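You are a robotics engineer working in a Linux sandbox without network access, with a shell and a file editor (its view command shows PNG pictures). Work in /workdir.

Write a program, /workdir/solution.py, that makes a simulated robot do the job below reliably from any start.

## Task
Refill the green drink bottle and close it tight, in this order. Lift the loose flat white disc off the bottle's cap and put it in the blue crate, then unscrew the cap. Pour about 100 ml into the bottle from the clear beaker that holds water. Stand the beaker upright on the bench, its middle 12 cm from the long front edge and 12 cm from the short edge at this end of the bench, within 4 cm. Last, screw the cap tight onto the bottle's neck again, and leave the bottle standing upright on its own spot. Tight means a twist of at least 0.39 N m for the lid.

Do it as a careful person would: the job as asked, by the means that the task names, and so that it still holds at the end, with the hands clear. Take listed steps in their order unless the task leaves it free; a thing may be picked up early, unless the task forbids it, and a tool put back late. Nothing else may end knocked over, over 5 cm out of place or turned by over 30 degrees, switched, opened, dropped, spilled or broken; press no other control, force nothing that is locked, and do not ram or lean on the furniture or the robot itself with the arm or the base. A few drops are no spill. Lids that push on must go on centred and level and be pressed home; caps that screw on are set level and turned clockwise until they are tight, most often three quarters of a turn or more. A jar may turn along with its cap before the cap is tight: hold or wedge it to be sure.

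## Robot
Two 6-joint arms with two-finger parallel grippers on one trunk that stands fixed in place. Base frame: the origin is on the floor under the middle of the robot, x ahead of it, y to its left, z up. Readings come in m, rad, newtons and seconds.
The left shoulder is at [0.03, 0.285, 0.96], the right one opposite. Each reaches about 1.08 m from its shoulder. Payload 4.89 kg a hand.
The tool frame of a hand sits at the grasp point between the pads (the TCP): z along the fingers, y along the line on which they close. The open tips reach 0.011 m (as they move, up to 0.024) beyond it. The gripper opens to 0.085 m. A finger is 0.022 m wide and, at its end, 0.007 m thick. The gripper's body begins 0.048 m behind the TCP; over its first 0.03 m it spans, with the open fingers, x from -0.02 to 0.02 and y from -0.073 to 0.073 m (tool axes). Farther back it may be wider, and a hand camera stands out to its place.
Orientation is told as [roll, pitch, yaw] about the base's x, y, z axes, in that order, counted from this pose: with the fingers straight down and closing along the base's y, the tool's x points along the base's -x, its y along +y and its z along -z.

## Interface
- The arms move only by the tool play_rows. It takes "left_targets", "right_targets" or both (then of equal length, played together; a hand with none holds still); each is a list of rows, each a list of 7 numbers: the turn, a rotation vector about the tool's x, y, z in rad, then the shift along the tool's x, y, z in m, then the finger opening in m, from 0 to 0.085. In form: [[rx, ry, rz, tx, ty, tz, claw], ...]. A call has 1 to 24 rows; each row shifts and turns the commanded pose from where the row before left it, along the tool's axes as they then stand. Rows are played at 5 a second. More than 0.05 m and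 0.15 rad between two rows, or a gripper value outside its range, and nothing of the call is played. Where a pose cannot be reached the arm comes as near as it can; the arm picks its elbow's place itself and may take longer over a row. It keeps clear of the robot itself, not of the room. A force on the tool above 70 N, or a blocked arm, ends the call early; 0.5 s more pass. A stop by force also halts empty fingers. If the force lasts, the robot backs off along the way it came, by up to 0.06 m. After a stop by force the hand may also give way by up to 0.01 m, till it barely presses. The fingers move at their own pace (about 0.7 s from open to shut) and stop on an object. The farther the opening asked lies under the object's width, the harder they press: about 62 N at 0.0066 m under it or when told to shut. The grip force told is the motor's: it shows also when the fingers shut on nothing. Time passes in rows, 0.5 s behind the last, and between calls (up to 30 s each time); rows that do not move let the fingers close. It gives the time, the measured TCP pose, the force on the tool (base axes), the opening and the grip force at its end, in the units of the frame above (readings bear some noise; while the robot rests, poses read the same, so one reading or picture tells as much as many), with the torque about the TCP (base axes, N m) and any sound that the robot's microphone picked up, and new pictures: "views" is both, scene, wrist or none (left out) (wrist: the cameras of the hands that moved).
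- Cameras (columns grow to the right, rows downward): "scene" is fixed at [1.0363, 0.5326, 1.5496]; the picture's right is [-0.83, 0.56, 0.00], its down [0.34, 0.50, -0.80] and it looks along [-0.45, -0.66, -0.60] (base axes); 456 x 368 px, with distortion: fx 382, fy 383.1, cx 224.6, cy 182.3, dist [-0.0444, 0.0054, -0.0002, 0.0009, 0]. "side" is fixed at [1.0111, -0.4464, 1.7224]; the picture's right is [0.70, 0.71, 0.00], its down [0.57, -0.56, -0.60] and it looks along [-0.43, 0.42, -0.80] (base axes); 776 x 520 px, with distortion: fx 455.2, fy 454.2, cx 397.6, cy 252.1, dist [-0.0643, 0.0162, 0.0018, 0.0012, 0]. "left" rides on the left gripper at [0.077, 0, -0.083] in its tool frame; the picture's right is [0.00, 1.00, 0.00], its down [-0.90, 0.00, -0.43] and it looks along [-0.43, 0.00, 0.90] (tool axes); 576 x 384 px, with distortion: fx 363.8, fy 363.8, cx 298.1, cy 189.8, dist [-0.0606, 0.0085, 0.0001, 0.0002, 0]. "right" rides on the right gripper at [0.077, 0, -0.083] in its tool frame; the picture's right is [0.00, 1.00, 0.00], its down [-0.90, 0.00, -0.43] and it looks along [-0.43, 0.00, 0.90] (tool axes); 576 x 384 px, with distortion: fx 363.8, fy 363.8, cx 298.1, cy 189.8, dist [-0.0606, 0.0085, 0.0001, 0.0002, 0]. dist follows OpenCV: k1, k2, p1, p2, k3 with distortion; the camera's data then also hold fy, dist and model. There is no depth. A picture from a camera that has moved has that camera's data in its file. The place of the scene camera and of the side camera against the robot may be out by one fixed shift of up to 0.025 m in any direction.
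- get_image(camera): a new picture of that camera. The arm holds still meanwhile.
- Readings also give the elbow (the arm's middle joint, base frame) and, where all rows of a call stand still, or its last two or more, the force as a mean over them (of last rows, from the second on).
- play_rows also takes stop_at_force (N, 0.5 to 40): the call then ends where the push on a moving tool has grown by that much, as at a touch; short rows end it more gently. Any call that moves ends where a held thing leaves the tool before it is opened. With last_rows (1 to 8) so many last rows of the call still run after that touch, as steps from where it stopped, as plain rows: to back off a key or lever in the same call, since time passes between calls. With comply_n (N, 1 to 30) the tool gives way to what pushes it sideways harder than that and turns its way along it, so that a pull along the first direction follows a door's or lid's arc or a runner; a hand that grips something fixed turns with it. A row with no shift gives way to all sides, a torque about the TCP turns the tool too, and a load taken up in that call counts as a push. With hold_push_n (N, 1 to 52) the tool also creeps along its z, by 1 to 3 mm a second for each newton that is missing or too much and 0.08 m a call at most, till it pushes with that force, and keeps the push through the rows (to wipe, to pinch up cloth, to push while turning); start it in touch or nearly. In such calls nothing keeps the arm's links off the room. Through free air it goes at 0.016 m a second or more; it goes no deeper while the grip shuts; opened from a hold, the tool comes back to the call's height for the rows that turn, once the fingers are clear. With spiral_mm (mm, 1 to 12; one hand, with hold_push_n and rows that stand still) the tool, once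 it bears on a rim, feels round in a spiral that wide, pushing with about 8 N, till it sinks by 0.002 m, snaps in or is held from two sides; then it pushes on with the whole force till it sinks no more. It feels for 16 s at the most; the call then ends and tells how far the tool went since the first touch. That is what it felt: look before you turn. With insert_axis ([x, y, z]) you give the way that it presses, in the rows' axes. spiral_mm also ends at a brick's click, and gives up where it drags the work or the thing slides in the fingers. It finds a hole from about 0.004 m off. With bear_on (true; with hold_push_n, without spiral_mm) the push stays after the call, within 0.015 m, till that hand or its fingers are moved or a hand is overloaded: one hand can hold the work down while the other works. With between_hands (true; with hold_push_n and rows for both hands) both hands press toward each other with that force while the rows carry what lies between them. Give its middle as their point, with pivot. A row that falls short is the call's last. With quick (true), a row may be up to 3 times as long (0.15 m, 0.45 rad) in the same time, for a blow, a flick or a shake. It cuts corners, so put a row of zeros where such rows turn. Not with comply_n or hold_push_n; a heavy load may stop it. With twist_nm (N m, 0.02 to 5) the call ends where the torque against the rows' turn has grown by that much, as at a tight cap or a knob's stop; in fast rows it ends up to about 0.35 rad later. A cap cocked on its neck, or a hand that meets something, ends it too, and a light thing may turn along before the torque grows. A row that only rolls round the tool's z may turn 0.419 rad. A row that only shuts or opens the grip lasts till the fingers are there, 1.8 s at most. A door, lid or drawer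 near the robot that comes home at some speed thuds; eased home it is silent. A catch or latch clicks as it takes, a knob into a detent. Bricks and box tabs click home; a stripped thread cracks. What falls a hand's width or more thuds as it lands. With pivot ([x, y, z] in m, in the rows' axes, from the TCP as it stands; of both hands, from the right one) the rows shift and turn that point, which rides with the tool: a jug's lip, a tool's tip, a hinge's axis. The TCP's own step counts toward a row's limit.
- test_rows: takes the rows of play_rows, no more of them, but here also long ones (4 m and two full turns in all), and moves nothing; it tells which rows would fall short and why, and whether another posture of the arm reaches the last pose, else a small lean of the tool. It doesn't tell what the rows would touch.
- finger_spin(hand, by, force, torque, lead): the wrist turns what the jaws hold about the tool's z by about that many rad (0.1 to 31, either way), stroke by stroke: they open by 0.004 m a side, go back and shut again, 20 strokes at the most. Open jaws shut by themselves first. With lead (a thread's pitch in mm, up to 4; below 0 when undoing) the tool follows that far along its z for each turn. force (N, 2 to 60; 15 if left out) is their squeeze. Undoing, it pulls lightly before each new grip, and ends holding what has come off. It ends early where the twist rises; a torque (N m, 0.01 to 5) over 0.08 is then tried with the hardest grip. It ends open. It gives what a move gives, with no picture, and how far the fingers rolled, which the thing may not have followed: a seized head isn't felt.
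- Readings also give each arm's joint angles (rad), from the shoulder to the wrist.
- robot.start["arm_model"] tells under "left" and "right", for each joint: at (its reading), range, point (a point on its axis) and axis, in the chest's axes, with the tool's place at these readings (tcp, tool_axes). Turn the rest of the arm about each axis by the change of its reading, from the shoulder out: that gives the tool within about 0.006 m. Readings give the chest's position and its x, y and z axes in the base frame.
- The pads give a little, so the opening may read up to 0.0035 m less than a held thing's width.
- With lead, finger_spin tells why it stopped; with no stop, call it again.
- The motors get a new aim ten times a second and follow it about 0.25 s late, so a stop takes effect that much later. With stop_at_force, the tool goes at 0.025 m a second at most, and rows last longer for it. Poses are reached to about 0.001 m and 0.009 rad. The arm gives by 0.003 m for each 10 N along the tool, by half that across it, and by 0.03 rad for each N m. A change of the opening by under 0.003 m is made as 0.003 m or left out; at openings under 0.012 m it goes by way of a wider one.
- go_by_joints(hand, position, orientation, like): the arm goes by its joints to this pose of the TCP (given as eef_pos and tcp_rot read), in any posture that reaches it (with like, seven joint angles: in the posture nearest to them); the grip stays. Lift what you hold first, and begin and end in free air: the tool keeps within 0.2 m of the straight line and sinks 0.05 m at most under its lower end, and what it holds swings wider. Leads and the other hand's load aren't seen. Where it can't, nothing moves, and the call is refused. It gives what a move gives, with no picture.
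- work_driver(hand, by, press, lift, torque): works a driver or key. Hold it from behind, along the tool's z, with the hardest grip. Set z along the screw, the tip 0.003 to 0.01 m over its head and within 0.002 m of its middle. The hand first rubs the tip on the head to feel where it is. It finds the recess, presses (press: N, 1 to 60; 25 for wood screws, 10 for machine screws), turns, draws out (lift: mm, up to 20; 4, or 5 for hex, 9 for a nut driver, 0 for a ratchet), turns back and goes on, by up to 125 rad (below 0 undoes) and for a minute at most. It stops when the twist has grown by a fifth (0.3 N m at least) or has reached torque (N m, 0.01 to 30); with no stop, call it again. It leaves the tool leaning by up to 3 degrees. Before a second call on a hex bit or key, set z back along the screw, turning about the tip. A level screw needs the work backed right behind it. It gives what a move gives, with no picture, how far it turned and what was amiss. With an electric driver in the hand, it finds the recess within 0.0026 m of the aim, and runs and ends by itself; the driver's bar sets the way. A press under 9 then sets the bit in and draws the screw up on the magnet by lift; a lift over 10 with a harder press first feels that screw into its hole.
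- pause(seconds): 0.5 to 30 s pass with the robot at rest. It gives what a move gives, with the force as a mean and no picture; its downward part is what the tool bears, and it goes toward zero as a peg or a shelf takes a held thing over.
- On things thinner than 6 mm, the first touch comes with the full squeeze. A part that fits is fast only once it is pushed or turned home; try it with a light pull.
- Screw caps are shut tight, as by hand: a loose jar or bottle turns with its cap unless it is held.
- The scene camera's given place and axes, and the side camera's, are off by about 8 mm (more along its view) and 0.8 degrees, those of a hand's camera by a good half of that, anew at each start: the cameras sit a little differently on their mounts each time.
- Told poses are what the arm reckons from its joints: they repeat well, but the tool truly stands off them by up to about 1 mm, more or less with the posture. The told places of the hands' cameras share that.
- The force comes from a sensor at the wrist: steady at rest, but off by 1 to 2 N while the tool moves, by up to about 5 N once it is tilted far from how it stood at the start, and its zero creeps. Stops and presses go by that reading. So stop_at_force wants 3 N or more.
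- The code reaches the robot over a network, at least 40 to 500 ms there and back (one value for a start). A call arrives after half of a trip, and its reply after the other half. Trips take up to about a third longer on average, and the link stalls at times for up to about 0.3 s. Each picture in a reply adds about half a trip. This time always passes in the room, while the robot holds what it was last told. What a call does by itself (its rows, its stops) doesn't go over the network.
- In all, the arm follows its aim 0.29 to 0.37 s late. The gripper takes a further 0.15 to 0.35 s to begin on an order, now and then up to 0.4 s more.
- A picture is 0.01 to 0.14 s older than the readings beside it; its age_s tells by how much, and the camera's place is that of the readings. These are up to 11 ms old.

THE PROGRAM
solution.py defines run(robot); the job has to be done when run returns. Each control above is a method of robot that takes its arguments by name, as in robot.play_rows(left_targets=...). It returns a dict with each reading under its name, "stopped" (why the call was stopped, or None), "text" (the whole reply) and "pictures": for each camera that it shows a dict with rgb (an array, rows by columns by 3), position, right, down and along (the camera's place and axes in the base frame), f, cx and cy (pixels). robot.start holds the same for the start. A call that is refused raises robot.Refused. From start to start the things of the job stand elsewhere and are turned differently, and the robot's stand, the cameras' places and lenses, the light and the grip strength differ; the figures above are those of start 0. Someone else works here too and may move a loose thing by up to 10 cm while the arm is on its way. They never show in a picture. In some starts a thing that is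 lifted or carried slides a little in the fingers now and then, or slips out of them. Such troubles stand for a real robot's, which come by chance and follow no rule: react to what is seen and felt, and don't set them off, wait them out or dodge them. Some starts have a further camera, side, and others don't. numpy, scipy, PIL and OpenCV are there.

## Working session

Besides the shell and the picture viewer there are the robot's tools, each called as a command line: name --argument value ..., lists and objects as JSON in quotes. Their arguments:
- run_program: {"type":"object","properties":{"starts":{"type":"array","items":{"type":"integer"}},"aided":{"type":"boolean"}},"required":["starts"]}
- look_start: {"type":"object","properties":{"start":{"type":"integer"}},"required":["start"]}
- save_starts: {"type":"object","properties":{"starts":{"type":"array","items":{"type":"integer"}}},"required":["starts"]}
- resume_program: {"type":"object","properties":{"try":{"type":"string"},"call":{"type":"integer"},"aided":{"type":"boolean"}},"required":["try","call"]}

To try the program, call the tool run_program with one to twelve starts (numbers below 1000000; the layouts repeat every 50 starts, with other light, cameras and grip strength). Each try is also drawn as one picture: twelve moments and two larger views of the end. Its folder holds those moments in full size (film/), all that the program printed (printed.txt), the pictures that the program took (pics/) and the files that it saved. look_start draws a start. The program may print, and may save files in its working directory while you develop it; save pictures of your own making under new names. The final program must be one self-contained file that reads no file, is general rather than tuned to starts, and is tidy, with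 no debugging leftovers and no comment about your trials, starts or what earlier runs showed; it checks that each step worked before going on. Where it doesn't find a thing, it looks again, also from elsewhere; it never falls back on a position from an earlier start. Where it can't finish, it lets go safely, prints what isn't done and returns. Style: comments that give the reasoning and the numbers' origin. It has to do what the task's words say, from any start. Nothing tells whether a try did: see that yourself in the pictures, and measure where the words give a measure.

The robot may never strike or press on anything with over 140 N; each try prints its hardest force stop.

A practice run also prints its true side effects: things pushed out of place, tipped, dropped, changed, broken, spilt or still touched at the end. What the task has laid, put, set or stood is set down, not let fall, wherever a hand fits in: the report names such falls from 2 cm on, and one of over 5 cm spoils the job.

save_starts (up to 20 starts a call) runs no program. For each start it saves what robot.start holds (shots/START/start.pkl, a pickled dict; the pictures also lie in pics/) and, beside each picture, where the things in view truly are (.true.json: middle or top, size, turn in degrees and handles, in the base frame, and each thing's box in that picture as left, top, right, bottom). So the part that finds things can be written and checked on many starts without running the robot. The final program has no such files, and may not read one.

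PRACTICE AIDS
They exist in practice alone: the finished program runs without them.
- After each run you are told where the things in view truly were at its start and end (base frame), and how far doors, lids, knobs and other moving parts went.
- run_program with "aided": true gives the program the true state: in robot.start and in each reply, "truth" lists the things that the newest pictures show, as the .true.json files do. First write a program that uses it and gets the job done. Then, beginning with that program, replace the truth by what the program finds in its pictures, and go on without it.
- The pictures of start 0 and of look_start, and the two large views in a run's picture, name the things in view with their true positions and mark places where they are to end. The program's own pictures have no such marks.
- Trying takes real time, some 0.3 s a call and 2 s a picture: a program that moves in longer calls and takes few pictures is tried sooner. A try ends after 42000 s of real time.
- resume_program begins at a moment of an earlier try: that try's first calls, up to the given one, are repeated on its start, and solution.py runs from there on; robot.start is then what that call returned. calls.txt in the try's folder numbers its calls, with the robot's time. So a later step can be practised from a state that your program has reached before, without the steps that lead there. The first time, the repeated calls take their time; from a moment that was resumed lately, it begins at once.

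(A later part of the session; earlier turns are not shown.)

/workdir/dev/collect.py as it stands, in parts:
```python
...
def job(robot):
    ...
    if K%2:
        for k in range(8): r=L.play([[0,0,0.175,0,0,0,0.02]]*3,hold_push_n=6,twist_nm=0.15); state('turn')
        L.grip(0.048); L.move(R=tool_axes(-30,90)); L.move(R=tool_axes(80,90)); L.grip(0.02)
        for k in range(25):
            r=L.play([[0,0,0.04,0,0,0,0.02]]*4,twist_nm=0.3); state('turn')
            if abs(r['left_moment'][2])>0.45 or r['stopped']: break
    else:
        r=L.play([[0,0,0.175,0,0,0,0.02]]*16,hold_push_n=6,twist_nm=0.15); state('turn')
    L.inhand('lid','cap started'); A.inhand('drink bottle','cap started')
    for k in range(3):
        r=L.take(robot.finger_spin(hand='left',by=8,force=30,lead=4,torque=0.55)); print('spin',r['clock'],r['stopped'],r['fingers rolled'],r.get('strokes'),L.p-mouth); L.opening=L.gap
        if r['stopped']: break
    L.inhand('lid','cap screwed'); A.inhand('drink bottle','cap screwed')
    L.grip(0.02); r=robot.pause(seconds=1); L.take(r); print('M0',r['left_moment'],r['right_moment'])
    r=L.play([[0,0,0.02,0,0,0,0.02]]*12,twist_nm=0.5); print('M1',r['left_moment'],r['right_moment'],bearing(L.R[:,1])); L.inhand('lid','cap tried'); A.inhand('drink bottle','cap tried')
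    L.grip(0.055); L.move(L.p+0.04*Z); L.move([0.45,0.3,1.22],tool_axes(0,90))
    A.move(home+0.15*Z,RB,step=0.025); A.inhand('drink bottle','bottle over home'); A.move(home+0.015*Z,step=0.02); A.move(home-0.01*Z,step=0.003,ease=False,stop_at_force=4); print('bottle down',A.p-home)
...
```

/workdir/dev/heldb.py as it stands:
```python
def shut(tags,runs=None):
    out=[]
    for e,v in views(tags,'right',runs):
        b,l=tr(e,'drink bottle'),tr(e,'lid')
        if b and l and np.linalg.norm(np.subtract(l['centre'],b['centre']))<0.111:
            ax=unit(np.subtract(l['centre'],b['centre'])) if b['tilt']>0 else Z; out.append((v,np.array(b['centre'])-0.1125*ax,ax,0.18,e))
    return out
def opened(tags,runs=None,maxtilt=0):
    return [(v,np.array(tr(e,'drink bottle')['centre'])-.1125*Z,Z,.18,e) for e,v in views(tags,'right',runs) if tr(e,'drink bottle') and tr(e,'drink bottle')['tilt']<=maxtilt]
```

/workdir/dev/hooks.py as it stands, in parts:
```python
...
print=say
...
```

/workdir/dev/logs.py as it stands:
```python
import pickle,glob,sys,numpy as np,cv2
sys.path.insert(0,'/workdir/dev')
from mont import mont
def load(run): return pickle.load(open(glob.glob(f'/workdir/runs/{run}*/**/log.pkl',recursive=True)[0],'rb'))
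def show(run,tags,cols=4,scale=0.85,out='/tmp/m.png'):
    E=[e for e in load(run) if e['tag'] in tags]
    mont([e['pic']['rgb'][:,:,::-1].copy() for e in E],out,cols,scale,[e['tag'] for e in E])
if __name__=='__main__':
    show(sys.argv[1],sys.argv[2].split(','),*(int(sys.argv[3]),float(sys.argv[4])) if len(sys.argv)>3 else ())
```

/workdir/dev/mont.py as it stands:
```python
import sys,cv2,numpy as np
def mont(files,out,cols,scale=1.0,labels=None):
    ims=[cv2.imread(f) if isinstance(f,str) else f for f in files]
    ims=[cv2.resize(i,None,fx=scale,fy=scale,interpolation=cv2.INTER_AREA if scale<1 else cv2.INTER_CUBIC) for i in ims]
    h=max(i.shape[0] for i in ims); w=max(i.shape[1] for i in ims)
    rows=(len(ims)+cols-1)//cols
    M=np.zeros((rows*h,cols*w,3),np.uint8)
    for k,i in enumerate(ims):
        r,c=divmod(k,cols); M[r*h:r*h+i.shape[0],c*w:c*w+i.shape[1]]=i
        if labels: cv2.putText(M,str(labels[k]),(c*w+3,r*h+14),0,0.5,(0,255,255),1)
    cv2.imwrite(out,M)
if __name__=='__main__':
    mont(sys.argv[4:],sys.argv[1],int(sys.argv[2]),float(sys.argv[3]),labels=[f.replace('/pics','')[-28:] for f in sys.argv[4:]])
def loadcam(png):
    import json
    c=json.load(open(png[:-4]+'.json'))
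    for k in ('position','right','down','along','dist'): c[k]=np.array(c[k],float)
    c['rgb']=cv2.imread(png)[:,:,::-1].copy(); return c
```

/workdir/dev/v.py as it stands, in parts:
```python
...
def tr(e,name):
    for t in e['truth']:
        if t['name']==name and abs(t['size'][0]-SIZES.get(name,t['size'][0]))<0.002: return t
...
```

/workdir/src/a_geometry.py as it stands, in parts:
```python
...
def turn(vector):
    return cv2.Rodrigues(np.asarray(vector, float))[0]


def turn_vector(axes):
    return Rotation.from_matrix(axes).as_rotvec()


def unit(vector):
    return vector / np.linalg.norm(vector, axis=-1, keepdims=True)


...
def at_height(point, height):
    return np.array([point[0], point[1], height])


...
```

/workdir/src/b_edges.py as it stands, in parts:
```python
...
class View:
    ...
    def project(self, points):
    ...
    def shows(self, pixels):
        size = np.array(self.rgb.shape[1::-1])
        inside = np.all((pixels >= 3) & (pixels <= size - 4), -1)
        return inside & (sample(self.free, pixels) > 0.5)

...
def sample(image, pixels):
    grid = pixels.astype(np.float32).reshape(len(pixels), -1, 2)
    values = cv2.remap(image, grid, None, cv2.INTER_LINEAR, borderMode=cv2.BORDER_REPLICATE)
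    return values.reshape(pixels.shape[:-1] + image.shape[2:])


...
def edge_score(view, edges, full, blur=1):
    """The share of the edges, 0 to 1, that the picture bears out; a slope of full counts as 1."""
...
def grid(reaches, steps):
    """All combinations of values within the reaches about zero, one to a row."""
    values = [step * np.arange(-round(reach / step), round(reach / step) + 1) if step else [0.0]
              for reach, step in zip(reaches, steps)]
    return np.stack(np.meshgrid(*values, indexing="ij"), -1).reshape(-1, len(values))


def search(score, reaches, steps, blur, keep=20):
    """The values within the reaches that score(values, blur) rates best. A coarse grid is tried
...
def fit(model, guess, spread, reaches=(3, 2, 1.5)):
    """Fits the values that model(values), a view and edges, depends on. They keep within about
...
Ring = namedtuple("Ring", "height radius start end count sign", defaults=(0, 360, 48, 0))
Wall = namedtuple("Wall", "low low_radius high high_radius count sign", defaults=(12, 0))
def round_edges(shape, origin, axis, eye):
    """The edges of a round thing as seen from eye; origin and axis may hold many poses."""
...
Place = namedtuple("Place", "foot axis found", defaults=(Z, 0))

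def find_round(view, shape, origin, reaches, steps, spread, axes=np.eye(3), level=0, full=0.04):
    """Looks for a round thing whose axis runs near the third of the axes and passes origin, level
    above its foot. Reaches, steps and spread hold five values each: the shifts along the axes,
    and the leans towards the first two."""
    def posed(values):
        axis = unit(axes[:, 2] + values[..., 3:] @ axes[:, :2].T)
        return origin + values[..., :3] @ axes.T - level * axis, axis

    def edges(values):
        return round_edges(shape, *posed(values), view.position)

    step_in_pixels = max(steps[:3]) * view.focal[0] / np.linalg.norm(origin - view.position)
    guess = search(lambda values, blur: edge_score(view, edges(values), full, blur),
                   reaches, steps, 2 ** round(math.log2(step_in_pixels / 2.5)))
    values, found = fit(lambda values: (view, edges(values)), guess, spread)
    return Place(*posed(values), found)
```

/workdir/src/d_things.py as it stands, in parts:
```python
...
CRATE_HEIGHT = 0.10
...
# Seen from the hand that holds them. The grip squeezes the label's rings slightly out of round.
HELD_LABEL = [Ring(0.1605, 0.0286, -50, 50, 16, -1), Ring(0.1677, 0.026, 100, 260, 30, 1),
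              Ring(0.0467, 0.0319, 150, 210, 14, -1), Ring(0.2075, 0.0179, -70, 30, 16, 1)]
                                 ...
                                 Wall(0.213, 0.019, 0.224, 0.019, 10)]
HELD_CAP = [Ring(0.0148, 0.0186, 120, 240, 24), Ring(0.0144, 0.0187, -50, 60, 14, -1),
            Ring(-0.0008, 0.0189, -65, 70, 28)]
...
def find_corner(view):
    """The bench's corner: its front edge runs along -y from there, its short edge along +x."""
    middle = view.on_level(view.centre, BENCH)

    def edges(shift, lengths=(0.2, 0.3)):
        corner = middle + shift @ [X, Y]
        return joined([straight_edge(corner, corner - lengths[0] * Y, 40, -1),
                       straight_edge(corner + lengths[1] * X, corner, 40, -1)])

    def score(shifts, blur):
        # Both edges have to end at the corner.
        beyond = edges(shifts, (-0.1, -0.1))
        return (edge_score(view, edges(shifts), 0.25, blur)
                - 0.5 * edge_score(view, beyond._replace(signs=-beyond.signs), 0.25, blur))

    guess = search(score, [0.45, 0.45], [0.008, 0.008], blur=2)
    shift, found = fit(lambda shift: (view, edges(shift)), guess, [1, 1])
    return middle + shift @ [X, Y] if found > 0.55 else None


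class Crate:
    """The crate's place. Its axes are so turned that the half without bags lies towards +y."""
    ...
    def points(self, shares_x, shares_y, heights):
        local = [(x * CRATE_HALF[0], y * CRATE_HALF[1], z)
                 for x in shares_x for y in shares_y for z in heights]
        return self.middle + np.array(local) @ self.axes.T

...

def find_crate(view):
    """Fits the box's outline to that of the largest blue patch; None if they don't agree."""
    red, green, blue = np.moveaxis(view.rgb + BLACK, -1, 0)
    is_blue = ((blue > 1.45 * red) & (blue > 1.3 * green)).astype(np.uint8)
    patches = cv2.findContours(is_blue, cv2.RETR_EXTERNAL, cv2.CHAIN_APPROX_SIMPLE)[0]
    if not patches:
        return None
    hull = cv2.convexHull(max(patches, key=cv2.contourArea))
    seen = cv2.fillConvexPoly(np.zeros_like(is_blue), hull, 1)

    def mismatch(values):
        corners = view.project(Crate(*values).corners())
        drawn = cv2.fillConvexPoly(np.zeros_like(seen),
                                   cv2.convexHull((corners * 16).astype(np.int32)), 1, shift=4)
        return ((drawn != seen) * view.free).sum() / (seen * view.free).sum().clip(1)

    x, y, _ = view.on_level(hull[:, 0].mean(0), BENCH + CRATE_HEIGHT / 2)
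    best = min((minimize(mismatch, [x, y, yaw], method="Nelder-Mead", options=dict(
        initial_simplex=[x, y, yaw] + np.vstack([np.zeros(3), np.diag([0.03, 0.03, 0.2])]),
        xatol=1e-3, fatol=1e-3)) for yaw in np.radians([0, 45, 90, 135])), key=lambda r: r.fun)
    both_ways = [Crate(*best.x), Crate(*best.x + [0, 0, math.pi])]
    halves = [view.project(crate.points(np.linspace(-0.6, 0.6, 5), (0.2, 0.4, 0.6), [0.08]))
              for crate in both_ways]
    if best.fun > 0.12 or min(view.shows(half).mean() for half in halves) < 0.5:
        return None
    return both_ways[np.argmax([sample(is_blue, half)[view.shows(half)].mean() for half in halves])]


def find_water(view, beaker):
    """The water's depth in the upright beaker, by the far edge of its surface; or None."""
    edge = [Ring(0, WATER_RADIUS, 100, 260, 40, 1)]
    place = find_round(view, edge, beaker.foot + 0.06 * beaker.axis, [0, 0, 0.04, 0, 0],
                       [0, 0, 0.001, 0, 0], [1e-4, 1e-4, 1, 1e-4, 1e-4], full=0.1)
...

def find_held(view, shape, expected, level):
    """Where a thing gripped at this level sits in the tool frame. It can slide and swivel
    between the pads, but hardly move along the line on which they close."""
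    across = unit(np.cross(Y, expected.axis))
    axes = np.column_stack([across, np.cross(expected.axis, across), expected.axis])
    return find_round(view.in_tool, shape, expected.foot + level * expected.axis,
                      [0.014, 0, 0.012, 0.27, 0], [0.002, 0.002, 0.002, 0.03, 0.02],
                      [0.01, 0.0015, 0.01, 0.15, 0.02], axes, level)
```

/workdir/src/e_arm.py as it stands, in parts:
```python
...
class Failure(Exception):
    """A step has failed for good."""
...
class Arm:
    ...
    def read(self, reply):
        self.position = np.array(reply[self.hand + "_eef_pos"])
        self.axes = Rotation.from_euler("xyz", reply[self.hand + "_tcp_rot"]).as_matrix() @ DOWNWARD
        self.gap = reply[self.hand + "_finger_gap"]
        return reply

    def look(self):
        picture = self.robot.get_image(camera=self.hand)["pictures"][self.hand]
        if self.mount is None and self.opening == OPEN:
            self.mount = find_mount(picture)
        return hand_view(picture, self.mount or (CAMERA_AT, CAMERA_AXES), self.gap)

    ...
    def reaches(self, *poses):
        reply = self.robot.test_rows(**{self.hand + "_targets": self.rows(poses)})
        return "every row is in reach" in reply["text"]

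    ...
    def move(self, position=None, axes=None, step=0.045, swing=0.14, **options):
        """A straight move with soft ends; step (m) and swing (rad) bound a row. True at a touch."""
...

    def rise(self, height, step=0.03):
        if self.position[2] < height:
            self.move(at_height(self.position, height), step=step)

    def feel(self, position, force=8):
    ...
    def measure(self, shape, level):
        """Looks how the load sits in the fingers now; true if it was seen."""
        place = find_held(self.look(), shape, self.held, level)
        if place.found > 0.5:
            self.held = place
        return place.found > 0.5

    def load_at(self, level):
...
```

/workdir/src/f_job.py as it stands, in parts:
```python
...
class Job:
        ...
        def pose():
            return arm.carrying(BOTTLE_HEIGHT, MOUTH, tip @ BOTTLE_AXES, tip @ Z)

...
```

```bash
cd /workdir && python3 - <<'E'
import re
p='src/d_things.py'; s=open(p).read()
a=s.index('HELD_LABEL = '); b=s.index('HELD_CAP = ')
s=s[:a]+'''HELD_LABEL = [Ring(0.1595, 0.0283, -45, 50, 16, -1), Ring(0.148, 0.0298, -45, 45, 12),
              Ring(0.1679, 0.0257, 115, 245, 24, 1), Ring(0.131, 0.0304, 160, 220, 8),
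              Ring(0.0503, 0.0303, 150, 210, 14, -1), Ring(0.2074, 0.0177, -45, 35, 16, 1),
              Ring(0.2098, 0.0155, -30, 30, 10)]
HELD_OPEN_BOTTLE = HELD_LABEL + [Ring(0.2099, 0.0173, 80, 280, 16),
                                 Ring(0.2111, 0.0136, 100, 260, 20),
                                 Ring(0.2085, 0.0136, 120, 240, 16, -1)]
HELD_SHUT_BOTTLE = HELD_LABEL + [Ring(0.2127, 0.0181, -30, 30, 12, 1),
                                 Ring(0.2289, 0.019, -35, 45, 12, -1),
                                 Wall(0.216, 0.019, 0.226, 0.019, 8)]
'''+s[b:]
s=s.replace("[0.01, 0.0015, 0.01, 0.15, 0.02], axes, level)","[0.01, 0.0015, 0.01, 0.15, 0.02], axes, level, staying=0.06)")
open(p,'w').write(s)
p='src/b_edges.py'; s=open(p).read()
a=s.index('def find_round(')
s=s[:a]+'''def find_round(view, shape, origin, reaches, steps, spread, axes=np.eye(3), level=0, full=0.04,
               staying=0):
    """Looks for a round thing whose axis runs near the third of the axes and passes origin, level
    above its foot. Reaches, steps and spread hold five values each: the shifts along the axes,
    and the leans towards the first two. A value as large as its spread costs a score of staying."""
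    def posed(values):
        axis = unit(axes[:, 2] + values[..., 3:] @ axes[:, :2].T)
        return origin + values[..., :3] @ axes.T - level * axis, axis

    def edges(values):
        return round_edges(shape, *posed(values), view.position)

    def score(values, blur):
        return (edge_score(view, edges(values), full, blur)
                - staying * np.linalg.norm(values / spread, axis=-1))

    step_in_pixels = max(steps[:3]) * view.focal[0] / np.linalg.norm(origin - view.position)
    guess = search(score, reaches, steps, 2 ** round(math.log2(step_in_pixels / 2.5)))
    values, found = fit(lambda values: (view, edges(values)), guess, spread)
    return Place(*posed(values), found)
'''
open(p,'w').write(s)
E
cat > /tmp/t4.py <<'E'
exec(open('/workdir/dev/v.py').read()); exec(open('/workdir/dev/heldb.py').read())
I=shut('bottle work,bottle lifted,bottle over home')+shut('unscrew/present_bottle,tighten,stand_bottle',['019_start0','019_start4'])
O=opened('bottle open,bottle parked,bottle back,bottle for cap',None,30)+opened('pour/present_bottle,seat_cap/present_bottle',['019_start0','019_start4'],30)
rng=np.random.default_rng(0)
for nm,S,II in (('shut',HELD_SHUT_BOTTLE,I),('open',HELD_OPEN_BOTTLE,O)):
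  R=[]
  for v,o,ax,_,e in II:
    A=v.axes@v.in_tool.axes.T; p=v.position-A@v.in_tool.position
    b=tr(e,'drink bottle')
    if nm=='open' and b['tilt']>3: 
        if e['tag'].startswith('pour'): ax=A@e['held'][1]; o=np.array(b['centre'])-.1125*ax
    g=(o+0.142*ax-p)@A; a=ax@A
    for k in range(2):
        d=rng.uniform(-1,1,3)*k
        a2=turn(Y*d[0]*0.15)@a; g2=g+np.array([d[1]*.007,0,d[2]*.007])
        t=time.time(); P=find_held(v,S,Place(g2-0.142*a2,a2),0.142)
        c=p+A@(P.foot+.1125*P.axis); tilt=math.degrees(math.acos((A@P.axis)[2]))
        err=(c-b['centre'])*1000; R.append([*err,tilt-b['tilt'],P.found])
        if np.abs(err).max()>2.5 or P.found<0.62: print(nm,e['run'],e['tag'],k,err,round(tilt,1),b['tilt'],round(P.found,2))
  R=np.array(R); print(nm,len(R),'mean',R.mean(0),'sd',R.std(0),'found min',R[:,4].min(),time.time()-t)
E
python3 /tmp/t4.py
```

```text
shut 018_start12 bottle work 0 [-0.51 -2.75  0.3 ] 0.5 0 0.94
shut 018_start12 bottle work 1 [-0.51 -2.75  0.3 ] 0.5 0 0.94
shut 019_start4 stand_bottle 0 [ 1.2  -0.99  0.85] 0.4 0 0.59
shut 019_start4 stand_bottle 1 [ 1.32 -0.71  1.03] 0.6 0 0.58
shut 019_start4 stand_bottle 0 [6.07 4.16 6.62] 7.5 0 0.71
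shut 019_start4 stand_bottle 1 [6.08 4.16 6.61] 7.5 0 0.73
shut 94 mean [-0.11 -0.03  0.23  0.24  0.88] sd [1.1  1.1  1.15 1.13 0.08] found min 0.5785714285714286 0.4003171920776367
open 018_start12 bottle open 0 [-0.3  -2.61 -0.7 ] 0.5 0 0.89
open 018_start12 bottle open 1 [-0.3  -2.61 -0.7 ] 0.5 0 0.89
open 018_start12 bottle for cap 0 [-0.53 -2.57 -0.11] 1.1 1 0.9
open 018_start12 bottle for cap 1 [-0.53 -2.57 -0.11] 1.1 1 0.9
open 122 mean [-0.23  0.07 -0.07  0.04  0.86] sd [0.59 0.86 0.72 0.41 0.08] found min 0.6776315789473685 0.6772036552429199
```

```bash
cd /workdir && python3 - <<'E'
p='src/e_arm.py'; s=open(p).read()
s=s.replace('''    def rise(self, height, step=0.03):
        if self.position[2] < height:
            self.move(at_height(self.position, height), step=step)
''','''    def rise(self, height):
        """Upward; a far-stretched arm draws in on the way by as much as it must."""
        if self.position[2] < height:
            goals = [at_height(self.position, height) - draw * X for draw in (0, 0.04, 0.08, 0.15)]
            self.move(next((goal for goal in goals if self.reaches((goal, self.axes))), goals[-1]),
                      step=0.03)
''')
s=s.replace('''        place = find_held(self.look(), shape, self.held, level)
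        if place.found > 0.5:
            self.held = place
        return place.found > 0.5
''','''        for lift in (0, 0.02, 0.02):  # another place gives another background
            if lift:
                self.move(self.position + lift * Z, step=0.01)
            place = find_held(self.look(), shape, self.held, level)
            if place.found > 0.5:
                self.held = place
                return True
        return False

    def settle(self, pose, shape, level, **pace):
        """Goes to pose(), which depends on how the load sits. A load may slide as it is carried,
        so it is measured there, until no more correction is needed."""
        for _ in range(5):
            self.place(*pose(), **pace)
            if not self.measure(shape, level):
                raise Failure(f"the {self.load} isn't seen in the fingers")
            position, axes = pose()
            if (np.linalg.norm(position - self.position) < 0.002
                    and np.linalg.norm(turn_vector(self.axes.T @ axes)) < 0.02):
                return
''')
open(p,'w').write(s)

p='src/d_things.py'; s=open(p).read()
s=s.replace('''def find_crate(view):
    """Fits the box's outline to that of the largest blue patch; None if they don't agree."""''','''def find_crate(view, before=None):
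    """Fits the box's outline to that of the largest blue patch; None if they don't agree. Which
    half is free is told by its bare blue floor, or by how the crate was turned before."""''')
s=s.replace('''    both_ways = [Crate(*best.x), Crate(*best.x + [0, 0, math.pi])]
    halves = [view.project(crate.points(np.linspace(-0.6, 0.6, 5), (0.2, 0.4, 0.6), [0.08]))
              for crate in both_ways]
    if best.fun > 0.12 or min(view.shows(half).mean() for half in halves) < 0.5:
        return None
    return both_ways[np.argmax([sample(is_blue, half)[view.shows(half)].mean() for half in halves])]
''','''    both_ways = [Crate(*best.x), Crate(*best.x + [0, 0, math.pi])]
    rim = view.project(both_ways[0].points((-1, 0, 1), (-1, 0, 1), [CRATE_HEIGHT]))
    if best.fun > 0.12 or view.shows(rim).mean() < 0.5:
        return None
    if before is not None:
        return max(both_ways, key=lambda crate: crate.axes[:, 1] @ before.axes[:, 1])
    halves = [view.project(crate.points(np.linspace(-0.6, 0.6, 5), (0.2, 0.4, 0.6), [0.08]))
              for crate in both_ways]
    if min(view.shows(half).mean() for half in halves) < 0.5:
        return None
    return both_ways[np.argmax([sample(is_blue, half)[view.shows(half)].mean() for half in halves])]
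''')
s=s.replace('''    shift, found = fit(lambda shift: (view, edges(shift)), guess, [1, 1])
    return middle + shift @ [X, Y] if found > 0.55 else None
''','''    shift, found = fit(lambda shift: (view, edges(shift)), guess, [1, 1])
    corner = middle + shift @ [X, Y]
    in_sight = view.shows(view.project(corner + grid([0.02, 0.02, 0], [0.02, 0.02, 0]))).all()
    return corner if found > 0.55 and in_sight else None
''')
s=s.replace('''def find_held(view''','''def cap_lift(view, bottle):
    """How far the cap stands above its tight place on the held bottle; None if it isn't seen."""
    cap = find_round(view.in_tool, CAP_ON_BOTTLE, bottle.foot + 0.22 * bottle.axis,
                     [0, 0, 0.012, 0, 0], [0, 0, 0.001, 0, 0], [5e-4, 5e-4, 1, 1e-3, 1e-3],
                     held_axes(bottle), level=0.22)
    return (cap.foot - bottle.foot) @ bottle.axis if cap.found > 0.5 else None


def held_axes(place):
    """Axes for a held thing: square to the closing line, nearly along it, and its own axis."""
    across = unit(np.cross(Y, place.axis))
    return np.column_stack([across, np.cross(place.axis, across), place.axis])


def find_held(view''')
s=s.replace('''    across = unit(np.cross(Y, expected.axis))
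    axes = np.column_stack([across, np.cross(expected.axis, across), expected.axis])
''','')
s=s.replace("[0.01, 0.0015, 0.01, 0.15, 0.02], axes, level, staying=0.06)","[0.01, 0.0015, 0.01, 0.15, 0.02], held_axes(expected), level, staying=0.06)")
s=s.replace('''HELD_SHUT_BOTTLE = HELD_LABEL + [Ring(0.2127, 0.0181, -30, 30, 12, 1),
                                 Ring(0.2289, 0.019, -35, 45, 12, -1),
                                 Wall(0.216, 0.019, 0.226, 0.019, 8)]
''','''CAP_ON_BOTTLE = [Ring(0.2127, 0.0181, -30, 30, 12, 1), Ring(0.2289, 0.019, -35, 45, 12, -1),
                 Wall(0.216, 0.019, 0.226, 0.019, 8)]
HELD_SHUT_BOTTLE = HELD_LABEL + CAP_ON_BOTTLE
''')
open(p,'w').write(s)
E
cat > /tmp/t5.py <<'E'
exec(open('/workdir/dev/v.py').read()); exec(open('/workdir/dev/heldb.py').read())
for tags,runs in (('bottle work,bottle over home',None),('cap started',None),('tighten',['019_start4'])):
  out=[]
  for v,o,ax,_,e in shut(tags,runs) if tags!='cap started' else opened(tags,runs,30):
    A=v.axes@v.in_tool.axes.T; p=v.position-A@v.in_tool.position
    P=find_held(v,HELD_SHUT_BOTTLE,Place((o-p)@A,ax@A),0.142); l=cap_lift(v,P)
    b,c=tr(e,'drink bottle'),tr(e,'lid')
    out.append(f"{'None' if l is None else round(l*1000,1)}/{c and round(np.linalg.norm(np.subtract(c['centre'],b['centre']))*1000-107.5,1)}")
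  print(tags,' '.join(out))
out=[]
for v,o,ax,_,e in opened('bottle open',None,30):
    A=v.axes@v.in_tool.axes.T; p=v.position-A@v.in_tool.position
    P=find_held(v,HELD_SHUT_BOTTLE,Place((o-p)@A,ax@A),0.142); out.append((round(P.found,2),cap_lift(v,P)))
print(out)
E
python3 /tmp/t5.py
```

```text
bottle work,bottle over home -0.1/0.5 -0.1/0.5 -0.0/-0.5 -0.2/0.5 -0.0/-0.5 -3.3/0.5 -3.4/0.5 -0.2/-0.5 -0.2/-0.5 -0.4/0.6 0.0/0.5 -0.1/0.5 0.1/0.5 0.1/0.5 0.1/0.5 0.0/0.5 0.1/0.5 0.1/-0.5 0.1/0.6 -0.3/0.5 -0.2/0.5 0.2/1.2 0.1/0.5 0.2/-0.5 0.0/0.5 -0.4/0.5
cap started -5.3/1.5 None/11.5 7.1/12.5 0.2/0.5 1.1/0.5 -0.4/1.5 0.2/-0.5 None/2.3 -0.4/0.5 5.9/11.5 0.3/0.5 None/11.5
tighten 0.2/-0.5
[(np.float64(0.71), None), (np.float64(0.69), None), (np.float64(0.78), np.float64(-0.004686109875648377)), (np.float64(0.86), None), (np.float64(0.8), None), (np.float64(0.73), None), (np.float64(0.81), None), (np.float64(0.66), None), (np.float64(0.72), np.float64(-0.004389906057165223)), (np.float64(0.62), None), (np.float64(0.64), None), (np.float64(0.69), None), (np.float64(0.6), None), (np.float64(0.79), np.float64(-0.005174318719162872)), (np.float64(0.76), None)]
```

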